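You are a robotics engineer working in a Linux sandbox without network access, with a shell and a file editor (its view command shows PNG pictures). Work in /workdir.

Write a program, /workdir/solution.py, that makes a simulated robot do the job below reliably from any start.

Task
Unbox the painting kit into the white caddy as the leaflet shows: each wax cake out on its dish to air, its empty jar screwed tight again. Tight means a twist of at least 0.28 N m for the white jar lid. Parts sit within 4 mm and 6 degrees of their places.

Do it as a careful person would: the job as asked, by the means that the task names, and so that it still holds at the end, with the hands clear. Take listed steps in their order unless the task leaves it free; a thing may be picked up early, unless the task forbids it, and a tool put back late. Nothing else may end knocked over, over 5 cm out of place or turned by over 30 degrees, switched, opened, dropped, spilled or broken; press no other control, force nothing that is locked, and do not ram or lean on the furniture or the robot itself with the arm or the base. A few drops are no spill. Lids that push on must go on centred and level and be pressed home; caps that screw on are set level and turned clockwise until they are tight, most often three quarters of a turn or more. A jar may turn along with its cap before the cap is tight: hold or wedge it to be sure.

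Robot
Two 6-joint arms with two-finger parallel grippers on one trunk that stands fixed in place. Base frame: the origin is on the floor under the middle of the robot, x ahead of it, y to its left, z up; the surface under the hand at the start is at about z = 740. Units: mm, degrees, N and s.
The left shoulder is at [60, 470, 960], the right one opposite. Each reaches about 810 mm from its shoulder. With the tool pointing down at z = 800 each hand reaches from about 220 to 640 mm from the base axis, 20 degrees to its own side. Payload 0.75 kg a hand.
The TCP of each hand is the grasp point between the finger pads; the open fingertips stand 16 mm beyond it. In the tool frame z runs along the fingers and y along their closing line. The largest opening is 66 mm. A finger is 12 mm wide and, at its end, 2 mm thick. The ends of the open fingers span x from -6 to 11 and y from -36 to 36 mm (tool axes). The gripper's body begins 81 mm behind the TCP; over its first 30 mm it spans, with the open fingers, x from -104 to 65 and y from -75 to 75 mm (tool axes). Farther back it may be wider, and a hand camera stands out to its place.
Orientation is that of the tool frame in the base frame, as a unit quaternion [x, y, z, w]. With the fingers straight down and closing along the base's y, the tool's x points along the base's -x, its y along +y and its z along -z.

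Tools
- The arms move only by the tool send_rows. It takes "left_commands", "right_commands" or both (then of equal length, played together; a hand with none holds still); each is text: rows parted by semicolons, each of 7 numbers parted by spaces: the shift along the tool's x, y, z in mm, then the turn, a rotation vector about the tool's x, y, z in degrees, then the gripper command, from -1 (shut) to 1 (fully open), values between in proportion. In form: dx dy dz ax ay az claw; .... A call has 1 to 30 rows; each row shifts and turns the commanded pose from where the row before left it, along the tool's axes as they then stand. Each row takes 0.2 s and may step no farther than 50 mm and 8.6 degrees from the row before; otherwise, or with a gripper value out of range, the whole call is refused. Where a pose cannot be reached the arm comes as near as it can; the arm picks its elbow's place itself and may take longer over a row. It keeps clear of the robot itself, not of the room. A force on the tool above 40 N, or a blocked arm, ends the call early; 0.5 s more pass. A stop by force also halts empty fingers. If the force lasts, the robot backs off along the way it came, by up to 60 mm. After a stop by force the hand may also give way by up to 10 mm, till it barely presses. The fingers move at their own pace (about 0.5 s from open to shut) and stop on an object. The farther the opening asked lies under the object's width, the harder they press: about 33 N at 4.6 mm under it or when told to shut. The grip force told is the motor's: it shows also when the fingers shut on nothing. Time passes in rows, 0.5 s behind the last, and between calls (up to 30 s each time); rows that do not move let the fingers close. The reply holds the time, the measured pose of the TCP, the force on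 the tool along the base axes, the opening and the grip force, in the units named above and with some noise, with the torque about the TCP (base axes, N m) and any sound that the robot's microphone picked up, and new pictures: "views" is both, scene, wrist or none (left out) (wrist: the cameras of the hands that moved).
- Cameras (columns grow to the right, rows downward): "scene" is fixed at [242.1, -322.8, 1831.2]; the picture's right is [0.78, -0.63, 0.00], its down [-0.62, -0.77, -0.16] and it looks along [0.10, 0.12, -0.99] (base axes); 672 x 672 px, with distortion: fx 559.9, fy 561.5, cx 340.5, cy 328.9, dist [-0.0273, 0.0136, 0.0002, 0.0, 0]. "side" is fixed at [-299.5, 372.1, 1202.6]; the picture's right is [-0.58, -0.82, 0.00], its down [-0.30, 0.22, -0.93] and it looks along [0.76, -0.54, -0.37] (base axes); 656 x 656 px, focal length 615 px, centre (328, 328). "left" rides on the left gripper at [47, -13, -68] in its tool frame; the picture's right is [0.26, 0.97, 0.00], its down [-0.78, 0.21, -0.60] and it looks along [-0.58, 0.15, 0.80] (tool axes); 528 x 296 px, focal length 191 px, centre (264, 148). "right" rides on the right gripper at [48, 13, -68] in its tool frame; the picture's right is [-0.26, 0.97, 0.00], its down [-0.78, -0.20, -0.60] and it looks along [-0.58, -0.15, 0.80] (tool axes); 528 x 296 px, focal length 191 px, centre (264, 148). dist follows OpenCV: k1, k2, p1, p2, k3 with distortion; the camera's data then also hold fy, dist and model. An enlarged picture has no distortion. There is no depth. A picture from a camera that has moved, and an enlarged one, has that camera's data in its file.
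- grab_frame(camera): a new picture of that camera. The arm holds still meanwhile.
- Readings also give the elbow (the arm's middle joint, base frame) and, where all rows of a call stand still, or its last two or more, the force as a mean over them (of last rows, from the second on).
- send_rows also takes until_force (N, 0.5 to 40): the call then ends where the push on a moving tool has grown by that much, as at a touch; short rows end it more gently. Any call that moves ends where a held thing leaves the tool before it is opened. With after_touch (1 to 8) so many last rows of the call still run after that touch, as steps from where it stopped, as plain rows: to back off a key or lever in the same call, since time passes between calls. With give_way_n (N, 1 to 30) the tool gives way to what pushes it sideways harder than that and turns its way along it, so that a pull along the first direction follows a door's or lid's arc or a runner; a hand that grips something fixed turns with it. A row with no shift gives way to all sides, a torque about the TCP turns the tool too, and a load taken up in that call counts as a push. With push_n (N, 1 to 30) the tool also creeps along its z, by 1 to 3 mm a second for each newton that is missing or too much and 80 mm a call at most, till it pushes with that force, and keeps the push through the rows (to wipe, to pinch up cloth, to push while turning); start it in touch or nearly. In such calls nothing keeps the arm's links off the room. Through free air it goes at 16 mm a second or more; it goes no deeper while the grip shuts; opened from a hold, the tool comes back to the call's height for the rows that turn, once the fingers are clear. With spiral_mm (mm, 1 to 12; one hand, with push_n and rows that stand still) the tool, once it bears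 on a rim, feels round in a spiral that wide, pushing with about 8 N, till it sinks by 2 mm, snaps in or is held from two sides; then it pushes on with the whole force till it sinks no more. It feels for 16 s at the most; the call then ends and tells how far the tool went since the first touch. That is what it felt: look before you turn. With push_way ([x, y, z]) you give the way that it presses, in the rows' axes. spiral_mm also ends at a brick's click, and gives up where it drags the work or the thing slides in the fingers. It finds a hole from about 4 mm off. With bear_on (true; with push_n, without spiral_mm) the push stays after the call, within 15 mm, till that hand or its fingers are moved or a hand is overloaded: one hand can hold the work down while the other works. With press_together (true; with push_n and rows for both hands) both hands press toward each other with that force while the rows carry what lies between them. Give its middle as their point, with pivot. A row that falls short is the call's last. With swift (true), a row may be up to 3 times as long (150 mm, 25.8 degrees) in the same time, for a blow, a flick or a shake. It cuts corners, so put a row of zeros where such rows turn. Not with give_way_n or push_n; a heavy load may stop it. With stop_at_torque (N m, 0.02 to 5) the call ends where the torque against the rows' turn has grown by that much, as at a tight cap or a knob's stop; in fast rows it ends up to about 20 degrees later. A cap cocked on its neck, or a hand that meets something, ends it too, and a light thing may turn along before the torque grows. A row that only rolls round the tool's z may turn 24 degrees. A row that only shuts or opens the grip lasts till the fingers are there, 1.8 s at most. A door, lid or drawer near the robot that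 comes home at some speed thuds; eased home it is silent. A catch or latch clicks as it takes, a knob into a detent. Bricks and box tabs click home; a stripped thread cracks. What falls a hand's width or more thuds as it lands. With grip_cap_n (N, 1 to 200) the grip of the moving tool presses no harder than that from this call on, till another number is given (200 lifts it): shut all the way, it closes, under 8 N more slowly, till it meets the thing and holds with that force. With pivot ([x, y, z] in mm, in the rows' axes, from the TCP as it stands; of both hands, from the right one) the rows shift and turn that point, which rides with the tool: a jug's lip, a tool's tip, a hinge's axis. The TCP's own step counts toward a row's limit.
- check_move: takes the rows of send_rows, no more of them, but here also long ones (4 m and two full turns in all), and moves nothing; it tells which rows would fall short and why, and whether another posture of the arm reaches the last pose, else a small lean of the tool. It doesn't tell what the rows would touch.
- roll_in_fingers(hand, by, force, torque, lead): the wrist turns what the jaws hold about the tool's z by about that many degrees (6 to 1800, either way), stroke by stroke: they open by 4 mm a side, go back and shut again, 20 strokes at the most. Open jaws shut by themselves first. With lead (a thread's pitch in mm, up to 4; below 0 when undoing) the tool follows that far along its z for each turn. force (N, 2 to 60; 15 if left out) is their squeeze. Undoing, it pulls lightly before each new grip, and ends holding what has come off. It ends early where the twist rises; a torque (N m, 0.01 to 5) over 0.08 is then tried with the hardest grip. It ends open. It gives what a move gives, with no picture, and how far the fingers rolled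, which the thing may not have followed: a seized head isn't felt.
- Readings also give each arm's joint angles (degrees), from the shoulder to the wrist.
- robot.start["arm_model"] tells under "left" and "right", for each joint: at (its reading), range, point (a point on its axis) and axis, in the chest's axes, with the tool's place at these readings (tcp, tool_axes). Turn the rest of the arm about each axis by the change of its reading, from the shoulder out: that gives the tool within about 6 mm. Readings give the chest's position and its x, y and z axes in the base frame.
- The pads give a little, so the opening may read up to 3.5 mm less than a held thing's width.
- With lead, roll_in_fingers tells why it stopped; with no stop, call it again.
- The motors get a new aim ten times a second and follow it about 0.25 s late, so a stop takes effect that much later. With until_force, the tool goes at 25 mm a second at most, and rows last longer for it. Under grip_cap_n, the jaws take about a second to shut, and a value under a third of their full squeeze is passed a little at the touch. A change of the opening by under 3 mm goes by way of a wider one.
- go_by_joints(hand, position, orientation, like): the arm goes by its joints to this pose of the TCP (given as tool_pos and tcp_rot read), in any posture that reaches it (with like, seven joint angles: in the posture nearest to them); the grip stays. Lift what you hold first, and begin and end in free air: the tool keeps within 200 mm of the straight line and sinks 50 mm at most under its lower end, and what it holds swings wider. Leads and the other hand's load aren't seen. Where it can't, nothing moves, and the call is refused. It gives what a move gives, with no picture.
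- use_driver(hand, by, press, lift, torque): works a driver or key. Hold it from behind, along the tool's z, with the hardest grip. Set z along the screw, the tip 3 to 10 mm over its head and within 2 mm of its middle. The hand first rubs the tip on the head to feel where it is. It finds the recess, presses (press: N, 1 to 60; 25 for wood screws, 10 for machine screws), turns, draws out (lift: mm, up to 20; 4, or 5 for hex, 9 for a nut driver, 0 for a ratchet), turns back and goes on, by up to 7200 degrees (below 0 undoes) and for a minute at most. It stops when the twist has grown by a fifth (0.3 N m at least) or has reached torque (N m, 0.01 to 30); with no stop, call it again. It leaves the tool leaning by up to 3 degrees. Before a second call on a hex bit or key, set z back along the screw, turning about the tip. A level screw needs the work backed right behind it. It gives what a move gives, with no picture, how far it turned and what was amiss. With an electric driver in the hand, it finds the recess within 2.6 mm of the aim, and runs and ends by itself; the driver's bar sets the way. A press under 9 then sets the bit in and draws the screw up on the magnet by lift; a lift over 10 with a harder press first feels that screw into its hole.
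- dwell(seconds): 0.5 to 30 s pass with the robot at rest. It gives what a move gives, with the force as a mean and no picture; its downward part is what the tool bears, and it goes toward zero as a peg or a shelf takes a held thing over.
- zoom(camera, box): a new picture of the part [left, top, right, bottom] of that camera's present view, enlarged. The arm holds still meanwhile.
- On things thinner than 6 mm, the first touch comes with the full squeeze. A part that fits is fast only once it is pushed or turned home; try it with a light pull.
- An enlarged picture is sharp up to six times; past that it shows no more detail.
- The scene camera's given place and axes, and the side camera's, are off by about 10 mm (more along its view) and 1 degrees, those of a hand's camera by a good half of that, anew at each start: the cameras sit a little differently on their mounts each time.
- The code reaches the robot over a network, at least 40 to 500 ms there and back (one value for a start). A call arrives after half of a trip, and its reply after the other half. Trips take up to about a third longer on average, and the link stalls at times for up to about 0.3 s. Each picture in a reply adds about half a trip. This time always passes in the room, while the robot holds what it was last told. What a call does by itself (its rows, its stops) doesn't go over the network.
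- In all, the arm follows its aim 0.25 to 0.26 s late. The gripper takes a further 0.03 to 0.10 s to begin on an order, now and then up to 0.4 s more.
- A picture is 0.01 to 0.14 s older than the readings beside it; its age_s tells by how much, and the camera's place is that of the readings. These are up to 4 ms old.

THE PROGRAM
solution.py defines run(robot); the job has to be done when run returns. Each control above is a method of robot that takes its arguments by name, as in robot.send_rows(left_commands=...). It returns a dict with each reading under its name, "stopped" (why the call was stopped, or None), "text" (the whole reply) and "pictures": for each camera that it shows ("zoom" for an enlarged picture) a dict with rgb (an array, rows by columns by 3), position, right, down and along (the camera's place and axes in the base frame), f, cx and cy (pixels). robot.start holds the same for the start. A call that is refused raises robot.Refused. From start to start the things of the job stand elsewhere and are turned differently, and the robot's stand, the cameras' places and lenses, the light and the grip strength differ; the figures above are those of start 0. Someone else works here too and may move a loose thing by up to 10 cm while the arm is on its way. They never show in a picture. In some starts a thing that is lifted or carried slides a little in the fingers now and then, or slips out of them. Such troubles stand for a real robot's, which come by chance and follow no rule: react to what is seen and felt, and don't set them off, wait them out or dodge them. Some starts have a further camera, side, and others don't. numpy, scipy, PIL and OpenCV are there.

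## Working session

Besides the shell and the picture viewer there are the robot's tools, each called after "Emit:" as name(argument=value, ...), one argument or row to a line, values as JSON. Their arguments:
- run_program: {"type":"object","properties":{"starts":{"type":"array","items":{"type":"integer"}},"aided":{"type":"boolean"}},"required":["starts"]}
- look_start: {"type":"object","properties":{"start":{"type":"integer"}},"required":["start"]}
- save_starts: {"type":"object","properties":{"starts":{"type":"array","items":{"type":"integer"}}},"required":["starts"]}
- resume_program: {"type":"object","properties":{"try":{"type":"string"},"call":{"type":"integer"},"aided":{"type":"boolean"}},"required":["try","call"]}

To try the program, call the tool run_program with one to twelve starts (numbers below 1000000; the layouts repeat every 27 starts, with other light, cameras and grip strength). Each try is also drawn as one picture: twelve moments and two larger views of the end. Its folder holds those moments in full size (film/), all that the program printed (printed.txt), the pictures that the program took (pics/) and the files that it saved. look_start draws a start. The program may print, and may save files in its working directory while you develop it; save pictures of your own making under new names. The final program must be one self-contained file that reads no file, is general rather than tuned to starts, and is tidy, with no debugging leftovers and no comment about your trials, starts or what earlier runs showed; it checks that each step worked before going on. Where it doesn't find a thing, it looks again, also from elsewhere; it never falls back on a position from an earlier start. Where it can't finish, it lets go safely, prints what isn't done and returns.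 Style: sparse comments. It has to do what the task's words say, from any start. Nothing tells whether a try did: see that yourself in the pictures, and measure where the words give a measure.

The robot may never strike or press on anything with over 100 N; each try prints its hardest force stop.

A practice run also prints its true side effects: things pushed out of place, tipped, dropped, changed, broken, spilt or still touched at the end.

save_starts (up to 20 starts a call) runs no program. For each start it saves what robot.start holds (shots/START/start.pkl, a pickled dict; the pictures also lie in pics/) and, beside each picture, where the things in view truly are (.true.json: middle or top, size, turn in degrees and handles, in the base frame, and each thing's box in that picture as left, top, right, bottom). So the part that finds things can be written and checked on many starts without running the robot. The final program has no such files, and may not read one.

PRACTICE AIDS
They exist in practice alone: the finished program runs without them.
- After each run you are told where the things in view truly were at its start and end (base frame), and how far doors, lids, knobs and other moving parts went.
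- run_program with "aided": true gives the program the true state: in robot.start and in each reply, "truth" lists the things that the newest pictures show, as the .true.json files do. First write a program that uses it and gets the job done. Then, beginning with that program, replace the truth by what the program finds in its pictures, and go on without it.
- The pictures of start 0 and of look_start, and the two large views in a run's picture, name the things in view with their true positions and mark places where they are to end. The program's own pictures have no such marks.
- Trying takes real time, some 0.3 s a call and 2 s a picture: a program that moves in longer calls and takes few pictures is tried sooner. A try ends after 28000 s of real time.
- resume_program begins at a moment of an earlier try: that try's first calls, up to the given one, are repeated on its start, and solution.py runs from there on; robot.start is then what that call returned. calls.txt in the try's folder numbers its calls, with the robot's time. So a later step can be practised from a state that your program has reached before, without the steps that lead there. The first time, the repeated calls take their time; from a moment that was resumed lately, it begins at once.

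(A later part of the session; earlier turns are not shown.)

```bash
cd /workdir; cat src/g_things.py src/h_detect.py
```

```text
# ---------------------------------------------------------------- the parts of the kit
# A part's frame starts in its middle, with z up as the part is to stand in the caddy.

BACKGROUND = vec(195, 188, 172)
BEADS = {"pink": vec(125, 45, 70), "blue": vec(40, 48, 80)}
SMOKE, STEEL = vec(135, 130, 118), vec(110, 110, 105)
PLASTIC_HUE = {"pink": (26.0, 15.0), "blue": (113.0, 20.0)}
TWEEZERS_SHAPE = ((-60, 2.1, 1.2), (-38, 4.1, 2.5), (-25, 5, 2.5), (10, 5, 2.2), (57, 4.5, 1.5))


def flanks(radii, low, high, eye, inner, outer, count):
    """The two outlines of a cone or cylinder that stands along z."""
    half = np.degrees(np.arccos(min(radii[0] / max(norm(eye[:2]), 1e-6), 1)))
    normals = [flat(heading(eye) + s * half) for s in (1, -1)]
    e = join([segment(n * radii[0] + Z * low, n * radii[1] + Z * high, n, inner, outer, count) for n in normals])
    return e if half > 20 else e[:0]


def rounded(e, eye, radius):
    """Moves points from a square edge to where it shows once it is rounded."""
    graze = unit(np.cross(e.t, eye - e.p))
    graze *= np.sign((graze * e.n).sum(1, keepdims=True))
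    e.p = e.p + radius * (np.where(e.tag[:, None] == CREASE, e.n, graze) - np.sqrt(2) * e.n)
    return e


def rim(radius, z, way, eye, inner, outer, count, bevel=0.4, crease=False):
    """What shows of the edge round a cylinder's top (way 1) or bottom (way -1)."""
    e = circle(Z * z, radius, inner, outer, count)
    flank, face = (unit(eye - e.p) * e.n).sum(1) > 0.1, (eye[2] - z) * way > 0
    e.n = unit(e.n + way * Z)
    e.step[flank & face], e.tag[flank & face] = 0, CREASE
    return rounded(e[(flank != face) | (flank & face & crease)], eye, bevel)


def rough(e):
    e.tag[:] = ROUGH
    return e


def filling(radius, heights):
    return np.array([flat(a) * radius + Z * z for z in heights for a in (0, 90, 180, 270)])


class Grip:
    """The tool's pose on a part: leaning by tilt, its fingertips so far beyond a point that lies between them."""

    def __init__(self, point, tilt, beyond, width, cost=0.0, turn=0.0):
        R = about_z(turn) @ about_y(tilt) @ DOWN
        self.pose, self.width, self.cost, self.tilt = Pose(point - R @ (PAD_X, 0, TIP - beyond), R), width, cost, abs(tilt)


def either_way(*tilts):
    return sorted({s * t for t in tilts for s in (1, -1)}, key=abs)


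def down_to(drop, tilt):
    """How far leaning fingertips reach when their lower corner is to be so far under a point."""
    return (drop - 5 * abs(np.sin(np.radians(tilt)))) / np.cos(np.radians(tilt))


class Thing:
    period, yaw, squeeze, fall, slack, bounds = 0.0, 0.0, 30, 0.3, 0.42, (3, 2.5, 4)
    leans, props, lying, long = (0.0,), (), (), False
    hue, tolerance, least = 0.0, 15.0, 0.17

    def __init__(self, colour=None):
        self.colour, self.name = colour, " ".join(filter(None, (colour, self.noun)))
        self.pose, self.level, self.placed, self.surprises, self.doubted = None, True, False, 0, False

    def tint(self, red, blue, light, shade):
        """How much each pixel looks like this part, if shadows may darken it by shade."""
        off = np.abs(wrap(np.degrees(np.arctan2(blue + 0.03, red)) - self.hue))
        return np.clip(2 - off / self.tolerance, 0, 1) * np.clip(np.hypot(red, blue + 0.03) / self.least * 2 - 1, 0, 1)

    def body(self, pose=None):
        return self.solids.moved(pose or self.pose)

    def goals(self, site):
        return [site.poses["caddy"] * Pose(mouth + Z * (self.half - self.sink), about_z(self.yaw)) for mouth in self.mouths]

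    def stances(self):
        """Orientations in which it can rest, each with whether that is on a level surface."""
        for lean in self.leans + self.props:
            span = self.period if lean % 180 == 0 else 360.0
            sweep = np.radians(span) * self.solids.half.max() * (abs(np.sin(np.radians(lean))) if lean % 180 else 1)
            for turn in np.linspace(0, span, int(max(sweep, 2 * span / 360 * self.half * np.pi * (lean == 90)) / 4.2) + 1, endpoint=False):
                yield about_z(turn) @ about_y(lean), lean in self.leans

    def on_rim(self, goal):
        """Poses in which it may have missed its hollow, their spread, and how much better such a pose must fit."""
        return [], None, 1.0

    def askew(self, pose):
        return min(abs(angle(pose.R[:, 2], Z) - lean) for lean in self.leans) > 5

    def depth(self, R):
        """How far its lowest point lies under its middle."""
        s, down = self.solids, -R[2]
        reach = np.abs(down @ s.axes) * s.half
        reach[s.is_round, :2] = (np.hypot(*reach[s.is_round, :2].T) / 2)[:, None]
        return float((s.centre @ down + reach.sum(1)).max())


class Cake(Thing):
    noun, half, sink, play, squeeze, fall = "wax cake", 5.0, 4.0, 1.5, 5, 2.4
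    grips = [Grip(Z * 2.5, t, down_to(4.8, t), 29, (t / 22) ** 2) for t in (0, 12, -12, 24, -24, 34)]
    solids, core = cylinder(14.5, -5, 5), np.vstack([filling(12, (2,)), filling(9, (0,)) @ about_z(45)])

    def __init__(self, colour):
        super().__init__(colour)
        self.hue, self.mouths = {"pink": 5.0, "blue": 137.0}[colour], [DISH[colour]]

    def outline(self, eye):
        c = WAX[self.colour]
        up = np.sign(eye[2])
        return join([flanks((14.5, 14.5), -4, 4, eye, c, HUE, 2), rim(14.5, 5 * up, up, eye, c, HUE, 36, 1.0, True),
                     rough(rim(14.4, -5 * up, -up, eye, 0.6 * c, BACKGROUND, 28, 1.0))])


class Jar(Thing):
    noun, half, sink, play, mouths = "jar", 15.5, 8.0, 0.7, WELLS
    grips = [Grip(Z * 9.5, t, 7, 43, (t / 30) ** 2) for t in either_way(0, 12, 24, 32, 40, 46, 52, 58)]
    grips += [Grip(Z * 11, t, 6, 43, 5) for t in either_way(49, 52, 55)]
    grips += [Grip(Z * 9.5, t, 7, 43, 6) for t in either_way(70, 82, 94, 106, 118)]
    grips += [Grip(Z * -7, t, 6, 38, 8) for t in either_way(132, 144)]
    leans, props, lying = (0.0, 82.5, 180.0), (20.0,), (82.5,)
    slack, bounds, tight = 0.16, (1.5, 2.5, 4), False
    solids, core = cylinder(21.5, 3.5, 15.5) + cylinder(19, -15.5, 3.5), np.vstack([filling(14, (13,)), filling(6, (11,))])

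    def tint(self, red, blue, light, shade):
        return np.clip(2 - np.hypot(red - 0.01, blue + 0.05) / 0.11, 0, 1) * np.clip((light + shade - 4.2) / 0.3, 0, 1)

    def on_rim(self, goal):
        poses = [goal.nudged(np.r_[0, 0, 2 + lean / 7, lean * flat(a)]) for lean in (14, 28, 42) for a in range(0, 360, 45)]
        return poses, (3, 1.5, 6, 3), 1.45

    def outline(self, eye):
        lid = join([flanks((21.3, 21.3), 4, 15, eye, WHITE, None, 3), rim(21.5, 15.5, 1, eye, WHITE, None, 44, crease=True),
                    rim(21.3, 3.5, -1, eye, WHITE, None, 36, crease=True)])
        glass = flanks((19, 19), -15, 3, eye, SMOKE, BACKGROUND, 5) + rim(19.3, -15.5, -1, eye, SMOKE, BACKGROUND, 32)
        return lid + rough(glass)[~cylinder(25, 3.5, 15.5).hides(glass.p, eye, 0)]


class Tray(Thing):
    noun, half, sink, play, mouths, period, yaw, squeeze = "lilac tray", 8.0, 5.0, 0.8, BEDS, 180.0, 90.0, 20
    grips = [Grip(vec(x, 0, 4), t, down_to(5.5, t), 48, (t / 30) ** 2 + (x / 14) ** 2) for t in (0, 15, -15, 30, -30) for x in (0, 20, -20)]
    grips += [Grip(vec(0, y, 4), t, down_to(5.5, t), 2.4, 8 + (t / 30) ** 2) for t in (0, 25, -25) for y in (22.8, -22.8)]
    hue, tolerance, least, slack, bounds = 51.0, 20.0, 0.125, 0.25, (3, 2.5, 2)
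    solids, core = open_box(44, 24, 2.4, -8, -4, 8), np.mgrid[-36:37:18, -15:16:15, 0:1].reshape(3, -1).T

    def tint(self, red, blue, light, shade):
        return super().tint(red, blue, light, shade) * np.clip((light + shade - 4.3) / 0.3, 0, 1)

    def on_rim(self, goal):
        poses = [goal.nudged(np.r_[2.5 * (flat(a) + Z), -lean * flat(a + 90)]) for a, lean in ((90, 3.3), (270, 3.3), (0, 6), (180, 6))]
        return poses, (1.5, 0.3, 0.4, 1.5), 1.1

    def outline(self, eye):
        parts = []
        for out, along, reach, half in sides((44, 24)):
            def line(inset, z, n, inner, outer, tag=0, gap=4.0):
                middle, ends = out * (reach - inset) + Z * z, along * (half - 2)
                return segment(middle - ends, middle + ends, unit(n), inner, outer, int(2 * half / gap), tag)

            if unit(eye - out * reach) @ out > 0.15:
                parts += [rounded(line(0, 8, out + Z, LILAC, 0.75 * LILAC, CREASE), eye, 0.6),
                          rounded(line(0, -8, out - Z, 0.6 * LILAC, BACKGROUND, ROUGH), eye, 2.0)]
            else:
                parts += [rounded(line(0, 8, out + Z, LILAC, HUE), eye, 0.6), line(1.8, 7.8, out + Z, 0.65 * LILAC, LILAC, gap=8.0)]
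        return join(parts)


class Tube(Thing):
    noun, half, sink, play = "tube", 27.0, 25.0, 0.8
    grips = [Grip(Z * 20, t, 7, 25, (t / 35) ** 2 + (0 < t < 50) + 2 * (20 < t < 50)) for t in either_way(0, 12, 24, 32, 40, 46, 52, 60)]
    grips += [Grip(Z * 0, t, 6, 24, 6) for t in either_way(70, 82, 94, 106, 118, 130)]
    grips += [Grip(Z * -16, t, 7, 24, 8) for t in either_way(132, 144)]
    leans, props, lying = (0.0, 90.0, 180.0), (72.0, 102.0), (90.0,)
    solids, core = cylinder(12.5, -27, 27), np.vstack([filling(9, (24, 21)), filling(5, (22,)), filling(4, (-8,))])

    def __init__(self, colour):
        super().__init__(colour)
        (self.hue, self.tolerance), self.mouths = PLASTIC_HUE[colour], [TUBE_HOLE[colour]]

    def outline(self, eye):
        c, b = PLASTIC[self.colour], BEADS[self.colour]
        cap = join([flanks((12.4, 12.4), 16, 27, eye, c, HUE, 4), rim(12.5, 27, 1, eye, c, HUE, 32, 0.8, True),
                    rim(12.3, 16.4, -1, eye, c, None, 20)[:None if eye[2] > 16 else 0]])
        beads = flanks((11, 11), -25, 12, eye, b, BACKGROUND, 9) + rim(11, -25.5, -1, eye, b, BACKGROUND, 16)
        return cap + rough(beads)[~cylinder(14.5, 16, 27).hides(beads.p, eye, 0)]


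class Pen(Thing):
    noun, half, sink, play = "pen", 60.0, 44.0, 1.5
    grips = [Grip(Z * z, t, 7, 10, (t < 0) * 4 + ((abs(t) - 45) / 14) ** 2 + 1.5 * (z > 4))
             for z in (4, 12) for t in either_way(45, 52, 60, 68)]
    grips += [Grip(Z * 6, t, down_to(4, 90 - abs(t)), 10, 8) for t in either_way(60, 68, 80, 92, 104, 116)]
    leans, long, bounds = (90.0,), True, (3, 2.5, 7)
    solids = cylinder(6.4, -46, -7.5) + cylinder(5.5, -7.5, 60) + cylinder(3, -53, -46) + cylinder(1.2, -60, -53)
    core = filling(1.5, (-48, 0, 14, 28, 42, 54))

    def __init__(self, colour):
        super().__init__(colour)
        (self.hue, self.tolerance), self.mouths = PLASTIC_HUE[colour], [PEN_HOLE[colour]]

    def outline(self, eye):
        c = PLASTIC[self.colour]
        e = join([flanks((4.8, 4.8), -6, 58, eye, c, HUE, 16), flanks((1.8, 5), -53, -46, eye, c, HUE, 3),
                  flanks((6.1, 6.1), -42, -10, eye, WHITE, None, 7), rim(4.7, 59.6, 1, eye, c, HUE, 14, 1.0),
                  rim(6.1, -45, -1, eye, WHITE, None, 16)[:None if eye[2] > 0 else 0]])
        for z, way in ((-7.2, -1), (-44.3, 1)):
            joint = circle(Z * z, 5.1, c, WHITE, 18)
            joint = joint[(unit(eye - joint.p) * joint.n).sum(1) > (0.12 if (eye[2] - z) * way < 0 else 0.55)]
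            joint.n[:] = way * Z
            e = e + joint
        return e


class Tweezers(Thing):
    noun, half, sink, play, mouths, period = "tweezers", 60.0, 44.0, 0.9, [SLOT], 180.0
    grips = [Grip(Z * 8, t, 7, 10, (t < 0) * 4 + ((abs(t) - 45) / 14) ** 2) for t in either_way(45, 52, 60, 68)]
    grips += [Grip(Z * -5, t, down_to(2, 90 - abs(t)), 10, 8) for t in either_way(60, 68, 80, 92, 104, 116)]
    leans, long, bounds = (90.0,), True, (3, 2.5, 7)
    solids = box((-2.5, 2.5), (-5, 5), (-38, 60)) + box((-2, 2), (-3.2, 3.2), (-60, -38))
    core = filling(1.0, (-32, -15, 0, 15, 30, 45, 55))

    def tint(self, red, blue, light, shade):
        return np.clip(2 - np.hypot(red - 0.01, blue + 0.05) / 0.08, 0, 1) * np.clip((5.15 - light) / 0.15, 0, 1)

    def outline(self, eye):
        face, parts = np.sign(eye[0]), []
        for s in (1, -1):
            for (z0, y0, x0), (z1, y1, x1), count in zip(TWEEZERS_SHAPE, TWEEZERS_SHAPE[1:], (6, 3, 8, 10)):
                side = -face if s * eye[1] > 5 else face
                parts.append(segment((side * x0, s * y0, z0), (side * x1, s * y1, z1), s * Y, STEEL, None, count))
        end = -face if eye[2] > 60 else face
        return join(parts + [segment((face * 2.5, -4, -38), (face * 2.5, 4, -38), -Z, STEEL, WHITE, 8),
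                             segment((1.5 * end, -2.5, 60), (1.5 * end, 2.5, 60), Z, STEEL, None, 4)])


# ---------------------------------------------------------------- finding the parts in a picture

def without_spin(thing, R, cov):
    if not thing.period:
        keep = np.eye(3) - np.outer(R[:, 2], R[:, 2])
        cov[3:, 3:] = keep @ cov[3:, 3:] @ keep + 1e-3 * np.eye(3)
    return cov


def spread_of(thing, R, shift, height, lean, turn):
    """Covariance of a nudge of a part's pose."""
    return without_spin(thing, R, np.diag(vec(shift, shift, height, lean, lean, turn) ** 2))


def over_ring(view, colour, points):
    """Which points are seen against one of the caddy's rings of this colour."""
    eye, points = view.caddy.inv()(view.pose.p), view.caddy.inv()(points)
    over = np.zeros(len(points), bool)
    for centre, radius in [(p, r) for c, p, r in RINGS if c == colour]:
        behind = eye + (points - eye) * ((centre[2] - eye[2]) / np.minimum(points[:, 2:] - eye[2], -1e-3))
        over |= np.abs(np.linalg.norm(behind - centre, axis=1) - radius - 2.6) < 2.0 + 1.5 / view.scale(view.caddy(centre))
    return over


class Sighting:
    """A part's pose as fitted to a view, from a start and a prior; quality is near 1 for a perfect match."""

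    def __init__(self, thing, view, around, start, cov, reach, level=False, prior=None):
        prior = prior or start
        scale = view.scale(start.p)
        first = float(np.clip(reach * scale, 3, 16))
        pose, around = start, around.near(start.p, thing.half + 110)
        for reaches in ((first, 0.7 * first + 0.6, 0.4 * first + 1), (0.25 * first + 1.5, 2)):
            e = thing.outline(pose.inv()(view.pose.p))
            sight = ~around.hides(pose(e.p), view.pose.p, 1.2) & ~over_ring(view, thing.colour, pose(e.p))
            fit = fit_edges(lambda x: [(view, e.moved(prior.nudged(x)), None, sight)], pose.minus(prior), cov, reaches, np.zeros(6))
            pose = prior.nudged(fit.x)
        core = pose(thing.core)
        uv = view.project(core)
        shown = view.open_at(uv) & ~around.hides(core, view.pose.p, 1.2)
        self.tint = view.tint(thing, uv)[shown].mean() if shown.any() else 0.0
        self.shown = fit.seen.mean()
        weight = np.where(fit.tags == ROUGH, 0.35, 1.0)
        self.share = weight @ fit.found / (weight @ (0.1 + 0.9 * fit.seen) + 1.5)
        self.quality = self.share * min(0.2 + 1.3 * self.tint, 1.0)
        self.evidence = weight @ (1.3 * fit.found - 0.3 * fit.seen)
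        self.start, self.pose, self.cov, self.level = start, pose, fit.cov, level


class Finder:
    """Looks for parts in one view, round a point of interest."""

    def __init__(self, view, site, point):
        self.view, self.around, self.floors = view, site.solids(), site.solids()
        self.rack, known_edges = RACK_TOP.moved(site.poses["right carton"]), site.edges(view)
        blur = max(1.2 * view.scale(point), 1.0)
        level = log_colours(view.img, blur, 10)
        self.slopes = [cv2.Sobel(level, -1, dx, 1 - dx, scale=blur * 0.31) for dx in (1, 0)]
        self.mask = (view.hidden > 0.5).astype(np.uint8)
        for a, b in zip(*(view.project(known_edges.p + s * known_edges.t).round().astype(int).tolist() for s in (-3.5, 3.5))):
            cv2.line(self.mask, a, b, 1, int(2 * blur) + 1)
        self.sharp = sum(np.einsum("ijk,ijk->ij", s, s) for s in self.slopes) > 0.14 ** 2

    def add(self, thing):
        """Takes a part as found, so that its outline is not mistaken for another."""
        body = thing.body()
        self.around = self.around + body
        if isinstance(thing, Tray):
            self.floors, body = self.floors + body[:int(thing.level)], body[1:]
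        for k in range(len(body.half)):
            hull = cv2.convexHull(self.view.project(body[k:k + 1].skin(8)).round().clip(-5000, 5000).astype(np.int32))
            cv2.fillConvexPoly(self.mask, hull, 1)
            cv2.polylines(self.mask, [hull], True, 1, 5)

    def resting(self, thing, xy, R):
        points = np.c_[np.atleast_2d(xy)[:, :2], np.zeros(len(np.atleast_2d(xy)))]
        points[:, 2] = (self.floors + self.rack[:int(thing.long)]).top(points, 4) + thing.depth(R)
        return points

    def candidates(self, thing, places, count):
        """The resting poses at these places whose outlines match best."""
        view, found = self.view, []
        tint = np.where(view.hidden > 0.5, np.float32(0.45), view.tint(thing))
        size = int(40 * view.scale(places.mean(0))) + 1
        busy = cv2.blur((self.sharp & (self.mask == 0)).astype(np.float32), (size, size))
        near = cv2.dilate(tint * (1 - self.mask), np.ones((size // 2 + 1,) * 2))
        uv = view.project(self.resting(thing, places, next(thing.stances())[0]))
        places = places[view.inside(uv) & (view.sample(uv, near) > 0.7) & (view.sample(uv, busy) > 0.05)]
        cells = places[:, :2] // (0.1 * (view.pose.p[2] - BOARD) + 15)
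        for cell in np.unique(cells, axis=0):
            floor = self.resting(thing, places[(cells == cell).all(1)], np.eye(3)) - Z * thing.half
            for R, level in thing.stances():
                points = floor + Z * thing.depth(R)
                colour = view.sample(view.project(points[:, None] + thing.core @ R.T), tint).mean(1)
                points, colour = points[colour > 0.45], colour[colour > 0.45]
                if len(points):
                    score = self.outline_match(thing, points, R) * np.minimum(colour + 0.2, 1)
                    found += [(score[k], Pose(points[k], R), level) for k in np.argsort(-score)[:2] if score[k] > 0.2]
        best = []
        for _, pose, level in sorted(found, key=lambda f: -f[0]):
            rivals = [b for b, _ in best if norm(b.p - pose.p) < 25]
            if len(rivals) < 3 and all(angle(b.R[:, 2], pose.R[:, 2]) > 15 or norm(b.p - pose.p) > 8 for b in rivals):
                best.append((pose, level))
                if len(best) == count:
                    break
        return best

    def outline_match(self, thing, points, R):
        view, middle = self.view, Pose(points.mean(0), R)
        e = thing.outline(middle.inv()(view.pose.p))[::2]
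        _, t, n = image_normals(view, e.moved(middle))
        uv = view.project(points[:, None] + e.p @ R.T)
        gx, gy = (view.sample(uv, s) for s in self.slopes)
        step, sideways = (gx * d[:, :1] + gy * d[:, 1:] for d in (n, t))
        size = np.linalg.norm(e.step, axis=1)
        strength = np.where(size > 0, (step * unit(e.step)).sum(2), np.linalg.norm(step, axis=2)) - 0.7 * np.linalg.norm(sideways, axis=2)
        match = np.clip(strength / np.maximum(0.45 * size, 0.2), 0, 1)
        return np.where(view.sample(uv, self.mask) > 0, 0.25, match).mean(1)

    def sight(self, thing, pose, level, reach=4.0):
        """The best fit near a resting pose: level if that will do, else leaning."""
        view, around = self.view, self.around
        first = Sighting(thing, view, around, pose, spread_of(thing, pose.R, 6, 0.3, 0.3, 10), reach, level)
        if level and not 0.2 < first.quality < 0.8:
            return first
        starts = [first.pose] + [first.pose.nudged(np.r_[0, 0, 4, 17 * flat(a)]) for a in range(0, 360, 60) if level and thing.leans[0] == 0]
        loose = max((Sighting(thing, view, around, s, spread_of(thing, s.R, 8, 5, 12, 12), reach) for s in starts), key=lambda s: s.quality)
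        loose.quality -= 0.1
        leans = loose.quality > first.quality + 0.05 and thing.askew(loose.pose)
        return self.seat(thing, loose) if leans or not level else first

    def seat(self, thing, sighting):
        """Slides a leaning part along the line of sight till it rests on something."""
        ray, skin = unit(sighting.pose.p - self.view.pose.p), sighting.pose(thing.solids.skin(6))
        around, slides = self.around.near(sighting.pose.p, thing.half + 60), np.arange(-12, 12.1, 0.5)
        doubt = np.sqrt(ray @ sighting.cov[:3, :3] @ ray)
        gaps = vec(*[around.distance(skin + s * ray).min() for s in slides])
        sighting.pose = sighting.pose.shifted(ray * slides[((slides / doubt) ** 2 + np.minimum((gaps / 1.5) ** 2, 9)).argmin()])
        return sighting

    def is_propped(self, thing, pose):
        """Whether a leaning part touches something on the side that would fall."""
        skin = pose(thing.solids.skin(4))
        low = unit((skin[skin[:, 2].argmin()] - pose.p) * (1, 1, 0))
        return self.around.distance(skin[(skin - pose.p) @ low < 2]).min(initial=NEVER) < 2.0

    def overlap(self, thing, pose):
        return -self.around.distance(pose(thing.solids.skin(4))).min()

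    def find(self, thing, places, count=4):
        """Sightings of a part at distinct places, the best first."""
        best, found, skin = [], [self.sight(thing, *c) for c in self.candidates(thing, places, count)], thing.solids.skin(4)
        for s in found:
            s.quality -= min(0.8 * (self.around.distance(s.pose(skin)) < -1.1).mean(), 0.25)
        for s in sorted(found, key=lambda s: -s.quality):
            if all(norm(s.pose.p - b.pose.p) > 25 for b in best):
                best.append(s)
        return best

    def search(self, thing, places):
        """As find, over a wide area; long parts are first looked for on their rack."""
        found = self.find(thing, places[self.rack.top(places) > 0], 6) if thing.long else []
        return found if found and found[0].quality > 0.6 else self.find(thing, places, 10)
```

```bash
cd /workdir; cat src/f_overhead.py; sed -n 1,120p src/i_plan.py; cat tmp/t7.py; cat tmp/t25.py; cat tmp/s.sh
```

```text
# ---------------------------------------------------------------- the camera over the table

FIELD = vec(330, 580)


class Overhead:
    def __init__(self, rig):
        self.rig, self.gain = rig, 1.0
        self.to_work = Pose()

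    def picture(self, box=None):
        if box is None:
            view = View(self.rig.call("grab_frame", camera="scene")["pictures"]["scene"], self.gain)
        else:
            view = View(self.rig.call("zoom", camera="scene", box=[int(b) for b in box])["pictures"]["zoom"], self.gain)
        view.pose = self.to_work * view.told
        return view

    def close_up(self, point, reach):
        whole = self.picture()
        size = 2 * reach * whole.scale(point)
        corner = np.clip(whole.project(point) - size / 2, 0, whole.size - size)
        return self.picture(np.r_[corner, corner + size])

    def locate(self):
        """Finds the work frame; tells whether that worked."""
        view = self.picture()
        view.pose = find_layout(view)[0].inv() * view.told
        fit = self.rig.site.fit_camera(view, vec(25, 25, 25, 1.5, 1.5, 1.5), (6, 5, 4, 3, 2, 2))
        if fit is None or fit.share < 0.5:
            return False
        view.pose = view.pose.nudged(fit.x)
        self.to_work = view.pose * view.told.inv()
        self.gain = self.rig.site.colour_gain([view])
        return True

    def base_frame(self):
        """The base frame's pose in the work frame, as far as this camera's data tell it."""
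        told = View(self.rig.robot.start["pictures"]["scene"]).told.p
        turn = about_z(heading(self.to_work.R[:, 0]))
        return Pose((self.to_work(told) - turn @ told) * (1, 1, 0), turn)

    def mosaic(self, low=(-215, -470), high=(215, 470), tile=400.0, density=1.8):
        """One view straight down from the camera's place, sharp between the corners low and high."""
        whole = self.picture()
        grid = np.mgrid[low[0]:high[0]:20j, low[1]:high[1]:40j, DECK:DECK + 1].reshape(3, -1).T
        uv = whole.project(grid)
        uv = uv[whole.inside(uv)]
        first, span = uv.min(0) - 4, np.ptp(uv, axis=0) + 8
        counts = np.ceil(span / (tile * whole.scale(grid.mean(0))))
        size = (span / counts).max() + 8
        tiles = []
        for cell in np.unique((uv - first) // (span / counts), axis=0):
            corner = np.clip(first + (cell + 0.5) * span / counts - size / 2, 0, whole.size - size)
            tiles.append(self.picture(np.r_[corner, corner + size]))
        return stitch(whole, tiles, density)

    def refine(self, view):
        """Trims the camera's pose by the caddy and the board."""
        site, base = self.rig.site, view.pose
        e = site.edges(view)
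        fit = fit_edges(lambda x: [(view, e, base.nudged(x), True)], np.zeros(6), vec(15, 15, 15, 1, 1, 1), (5, 3, 2, 2))
        view.pose = base.nudged(fit.x)
        self.to_work = view.pose * base.inv() * self.to_work
        return fit


def intrinsics(view):
    return np.array([[view.f, 0, view.c[0]], [0, view.f, view.c[1]], [0, 0, 1]])


def stitch(whole, tiles, density):
    """Blends enlarged parts into the whole view, turned straight down."""
    eye, (rows, columns) = whole.pose.p, (2 * FIELD * density).astype(int).tolist()
    view = View({"rgb": np.zeros((rows, columns, 3), np.uint8), "position": eye, "right": -Y, "down": -X, "along": -Z,
                 "f": (eye[2] - DECK) * density, "cx": (FIELD[1] - eye[1]) * density, "cy": (FIELD[0] - eye[0]) * density})

    def warp(img, part, onto, flags=cv2.INTER_LINEAR):
        H = intrinsics(part) @ part.pose.R.T @ onto.pose.R @ np.linalg.inv(intrinsics(onto))
        return cv2.warpPerspective(img, H, onto.size.astype(int).tolist(), flags=cv2.WARP_INVERSE_MAP | flags)

    total = np.full((rows, columns), 1e-9, np.float32)
    for part in [whole] + tiles:
        inner = np.pad(np.ones(part.size[::-1].astype(int) - 6, np.uint8), 3)
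        weight = cv2.distanceTransform(inner, cv2.DIST_C, 3) ** 3 * np.float32(1e-8 if part is whole else 1)
        exposure = cv2.blur(warp(whole.img, whole, part) + 5, (151, 151)) / cv2.blur(part.img + 5, (151, 151))
        weight = warp(weight, part, view)
        for k in range(3):
            view.img[..., k] += warp(part.img[..., k] * exposure[..., k], part, view, cv2.INTER_CUBIC).clip(0) * weight
        total += weight
    view.img /= total[..., None]
    view.hidden = (total < 1e-7).astype(np.float32)
    return view


# ---------------------------------------------------------------- choosing an arm, a grip and a way

STAND = box((-300, 165), (-600, 600), (0, 835))  # in the base frame
WALL = box((-900, 900), (-900, -600), (0, 2000))  # in the work frame
WRIST_ROOM = 64.0
FINGER_STEPS = 0, 2.5, 5, 8, 11, 15, 19, 24, 29, 35, 42, 50, 58, 66
FINGER_POINTS = 18 * len(FINGER_STEPS)
CAMERA_SIGHT = vec(-0.58, 0, 0.81)
DETOURS = (0, 0), (4, 0), (8, 0), (14, 0), (22, 0), (32, 0), (8, 14), (15, 28), (24, 42)


def hand_body(side):
    body = box((-33, 25), (-75, 75), (-110, -81)) + box((42, 68), (-13 * side - 12, -13 * side + 12), (-96, -68))
    return body + box((-35, 35), (-40, 40), (-200, -110)) + box((-25, 30), (-22, 22), (-16, 16)).moved(Pose((-85, 0, -130), about_y(25)))


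@functools.lru_cache(maxsize=None)
def hand_shape(side, width):
    """Points on the hand, and the room that each is to be given."""
    points = []
    for s in (1, -1):
        for back in FINGER_STEPS:
            near_in, near_out, far_in, far_out = finger_section(s, width, back)
            points += [np.linspace(near_in, far_in, 4), np.linspace(near_out, far_out, 5)]
    points = np.vstack(points + [hand_body(side).skin(14)])
    return points, np.clip(0.1 * (4 - points[:, 2]), 0, 7)


def hand_solids(arm):
    """An arm's hand and what it holds, as something to keep away from."""
    solids = hand_body(arm.side) + box((-20, 22), (-56, 56), (-81, -20)) + box((-12, 14), (-38, 38), (-20, TIP))
    return (solids + arm.load.body(arm.hold) if arm.load else solids).moved(arm.pose)


def aligned(thing, pose, grip, tool):
    """The tool's pose for this grip on a part at this pose, spun to lie nearest to the given tool."""
    spin = heading(pose.R.T @ tool.R[:, 1]) - heading(grip.R[:, 1])
    if thing.period:
        spin = thing.period * round(spin / thing.period)
    return pose * Pose(R=about_z(spin)) * grip


def way_in(tool):
    """Upward, in the plane of the fingers."""
    return unit(Z - tool.R[:, 1] * tool.R[2, 1])


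class Stop:
    """A tool pose at which a part is taken or left, with the opening of the fingers there."""

    def __init__(self, tool, q, opening, cost):
        self.tool, self.q, self.opening, self.cost = tool, q, opening, cost


class Transfer:
    def __init__(self, thing, arm, grip, pick, goal, drop, final):
        self.thing, self.arm, self.grip, self.pick, self.goal, self.drop, self.final = thing, arm, grip, pick, goal, drop, final
        self.cost = grip.cost + pick.cost + drop.cost


class Planner:
    def __init__(self, rig, things):
        self.rig, self.things, self.foreign = rig, things, None

    def bodies(self, *without):
        return sum((t.body() for t in self.things if t.pose is not None and t not in without), Solids())

    def furniture(self):
        return WALL + STAND.moved(self.rig.from_base)

    def obstacles(self, *without):
        return self.bodies(*without) + self.rig.site.solids() + self.furniture()

    def wrist_room(self, tool):
        return self.furniture().distance([tool(-HAND * Z)])[0]

    def within_foreign(self, points):
        return ndimage.map_coordinates(self.foreign, (points[:, :2] + FIELD).T / FOREIGN_CELL, order=1, mode="nearest")

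    def intrusion(self, points):
        """How deep points reach into the room over unknown things that stand round the board."""
        return float(np.minimum(self.within_foreign(points) + 12, TABLE + 150 - points[:, 2]).max(initial=0))

    def posture_cost(self, q, tool):
        margin = 0 if q is None else min(*(q - Q_LOW), *(Q_HIGH - q))
        if margin < 4 or q[2] < 38 or abs(q[4]) < 14 or abs(q[3]) > 120:
            return NEVER
        sight, room = angle(tool.R @ CAMERA_SIGHT, -Z), self.wrist_room(tool) - WRIST_ROOM
        strain = vec(70 - q[2], 32 - abs(q[4]), abs(q[5]) - 145, abs(q[3]) - 20, sight - 25, 20 - room) / (16, 9, 12, 50, 22, 10)
        return float((np.maximum(strain, 0) ** 2).sum()) + (q[4] < 0) + 10 * (margin < 7) if room > 0 else NEVER

    def room_cost(self, arm, thing, pose, tool, width, obstacles):
        """The best opening of the fingers at this pose, and the cost of how narrow things are there."""
        obstacles, best = obstacles.near(tool((0, 0, -70)), 190), (NEVER, OPEN)
        for spare, extra in ((12, 0), (8, 0.6), (5, 2.5)):
            opening = min(width + spare, OPEN)
            points, room = hand_shape(arm.side, opening)
            closing = [hand_shape(arm.side, width + more)[0][:FINGER_POINTS] for more in range(0, spare, 4)]
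            swept, rooms = tool(np.vstack([points] + closing)), np.r_[room, np.tile(room[:FINGER_POINTS], len(closing))]
            clear = np.array([obstacles.distance(swept + way_in(tool) * h) for h in (0, 3, 12, 28)])
            gaps = (clear - rooms).min(1)
            own = (thing.body(pose).distance(tool(points) + way_in(tool) * h) - 0.3 * room for h in (0, 12))
            if (clear - rooms / 2).min() > 0.3 and all(gap.min() > 0.5 for gap in own):
                narrow = 0.5 * max(5 - min(gaps[1:]), 0) ** 2 + 20 * (min(gaps) < 0.3)
                best = min(best, (extra + narrow + 0.5 * self.intrusion(swept), opening))
            if not -4 < min(gaps) < 2.5:
                break
        hidden = obstacles.hides([pose.p + Z * thing.depth(pose.R)], tool((47, 0, -68)) + 30 * Z)[0]
        return best[0] + 6 * hidden, best[1]

    def stop(self, arm, thing, pose, grip, obstacles, limit=NEVER):
        """The best way for an arm to have this grip on a part at this pose, or None."""
        if not thing.period:
            pose = Pose(pose.p, about_z(heading(pose.R[:, 2])) @ about_y(angle(pose.R[:, 2], Z)))
        tools = [pose * Pose(R=about_z(spin)) * grip.pose for spin in np.arange(0, 360, thing.period or 10)]
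        tools = [t for t in tools if t.R[2, 2] < -0.3 and abs(t.R[2, 1]) < 0.42]
        joints = [arm.joints_for(t, exact=False) for t in tools]
        costs = [self.posture_cost(q, t) + 12 * t.R[2, 1] ** 2 for q, t in zip(joints, tools)]
__name__='x'; exec(open('/workdir/tmp/t2.py').read()); import time
class Fake:
    def __init__(s,d): s.start=pickle.load(open('shots/0/start.pkl','rb'))
def offline(d):
    rig=Rig(Fake(d)); s=int(d.split('start')[1]); rig.from_base=Pose(-caddy_of(s)); inv=Inventory(rig); v=mosaic_of(d)
    inv.overhead.mosaic=lambda: v; inv.overhead.refine=lambda v:None
    return rig,inv,v
def err(th,T):
    c=[t for t in T if t.name==th.name]
    if th.pose is None: return 'MISSING'
    if not c: return 'none'
    pose=th.pose; t=min(c,key=lambda t:norm(t.pose.p-pose.p)); tilt=angle(pose.R[:,2],Z)
    return f"d{np.round(pose.p-t.pose.p,1)} tilt {tilt:.0f}/{t.t['tilt']}" if norm(pose.p-t.pose.p)>2 or abs(tilt-t.t['tilt'])>3 else ''
if sys.argv[1]=='survey':
  for d in sys.argv[2:]:
    rig,inv,v=offline(d); T=survey_truth(d); t0=time.time(); inv.survey()
    print(d[-7:],f'{time.time()-t0:.0f}s',*[f'{t.name}: {err(t,T)};' for t in inv.things if err(t,T)],[(n,p.p) for n,p in rig.site.poses.items() if p is not FIXTURES[n][0]])
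    pickle.dump(([(t.pose and (t.pose.p,t.pose.R),t.level) for t in inv.things],inv.planner.foreign),open(d+'/inv.pkl','wb'))
    im=u8(cv2.resize(v.img,None,fx=.25,fy=.25,interpolation=cv2.INTER_AREA)); g=np.argwhere((inv.planner.foreign>0)&(inv.planner.foreign<6))*4-FIELD
    for u in (v.project(np.c_[g,np.full(len(g),740)])/4).astype(int): cv2.circle(im,tuple(u.tolist()),1,(255,0,0),-1)
    show(im,'f'+d[-2:])
def loaded(d):
    rig,inv,v=offline(d); P,F=pickle.load(open(d+'/inv.pkl','rb')); inv.planner.foreign=F
    for t,(p,l) in zip(inv.things,P): t.pose=p and Pose(*p); t.level=l
    return rig,inv
def tilt(T): return f"{angle(T.R[:,2],-Z)*np.sign(T.R[2,0]):.0f}"
if sys.argv[1]=='plan':
  for d in sys.argv[2:]:
    rig,inv=loaded(d); P=inv.planner; t0=time.time(); out=[]
    for th in inv.things:
        for k in range(4):
            if th.pose is None or th.placed: break
            m=P.next_transfer(th)
            if m is None: out.append(th.name+' NONE'); break
            out.append(f"{m.thing.name[0]}{m.thing.noun.split()[-1]}:{m.arm.name[0].upper()}{tilt(m.pick.tool)}/{tilt(m.drop.tool)}{'' if m.final else '>'} {m.pick.cost:.0f}+{m.drop.cost:.0f}")
            m.thing.pose=m.goal; m.thing.placed=m.final; m.thing.level=True
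    print(d[-7:],caddy_of(int(d[-2:]))[:2],f'{time.time()-t0:.0f}s',' | '.join(out))
# slide benchmark: believed hold is perturbed, check_hold must find the true one
exec(open('/workdir/tmp/t19.py').read().split("if __name__=='__main__' and sys")[0])
import collections,os,re
if not os.path.exists('tmp/holds.pkl'):
    cases=[]
    for d in sorted(glob.glob('runs/02[345]*')):
        L=log(d.split('/')[1]); k=0; cnt=collections.Counter()
        for l in open(d+'/out.txt'):
            if l.startswith('TRANSFER'): k=0
            m=re.search(r'look (\d+)',l)
            if m: n=int(m.group(1))
            m=re.search(r'hold q (\S+).*? d \[(.*?)\].*?tilt (\S+) err \[(.*?)\] true tilt (\S+)',l)
            if m:
                k+=1; e=[float(x) for x in m.group(4).split()]; dd=[float(x) for x in m.group(2).split()]; E=L[n-1]
                if k==1 and max(map(abs,e))<1.6 and abs(float(m.group(3))-float(m.group(5)))<2 and max(map(abs,dd))<1.5 and float(m.group(3))<10 and cnt[E['load']]<2:
                    cnt[E['load']]+=1; cases.append((d[5:],n,E))
    pickle.dump(cases,open('tmp/holds.pkl','wb'))
S=collections.defaultdict(list); bad=[]
for d,n,e in pickle.load(open('tmp/holds.pkl','rb')):
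    v,inv,_=view_at([e],1); th=inv.things[e['load']]
    if len(sys.argv)>1 and not any(a in th.name for a in sys.argv[1:]): continue
    ref=Pose(*e['sights'][0][1]); pad=Pose(v.tool(PAD_POINT)); up=way_in(v.tool)
    for kind,start in [('none',v.tool*Pose(*e['hold']))]+[('drop',ref.shifted(up*h)) for h in (3,6)]+[('pivot',pad*Pose(R=rot(v.tool.R[:,1]*a))*pad.inv()*ref) for a in (7,-7)]:
        a=A(); a.load=th; a.hold=v.tool.inv()*start; a.width=a.held_width=e['width']
        h=Handler(inv.rig,inv); inv.look=lambda arm:v; h.check_hold(a); got=v.tool*a.hold
        err=got(-Z*th.half)-ref(-Z*th.half); S[th.noun,kind].append((norm(err[:2]),abs(err[2]),angle(got.R[:,2],ref.R[:,2])))
        if kind=='none' and norm(err[:2])>1.5: bad.append((d,n,th.name,err.round(1)))
for noun in sorted({k[0] for k in S}):
    print('%-10s'%noun,' | '.join('%s n%d xy>1.5:%d >3:%d z>2.5:%d a>4:%d'%(kind,len(a),(a[:,0]>1.5).sum(),(a[:,0]>3).sum(),(a[:,1]>2.5).sum(),(a[:,2]>4).sum()) for kind in ('none','drop','pivot') for a in [np.array(S[noun,kind])]))
print(bad)
#!/bin/bash
# s.sh RUNPREFIX: short digest of each try
for d in /workdir/runs/$1*; do echo "== $(basename $d) $(tail -1 $d/printed.txt | cut -c1-100)"; grep -h "^TROUBLE\|^   !\|CRASH\|Error\|^END\|FELT\|VERIFIED\|engage False\|ease False\|=> down\|NOT FIXED" $d/out.txt | grep -v "\[.hardest press" | grep -v "NOT FIXED" | grep -v "\['stops so far: [0-9]*'\]\|went since" | sed 's/; the commanded pose.*//; s/NOT FIXED.*/NOT FIXED/' | cut -c1-${2:-110}; done
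```

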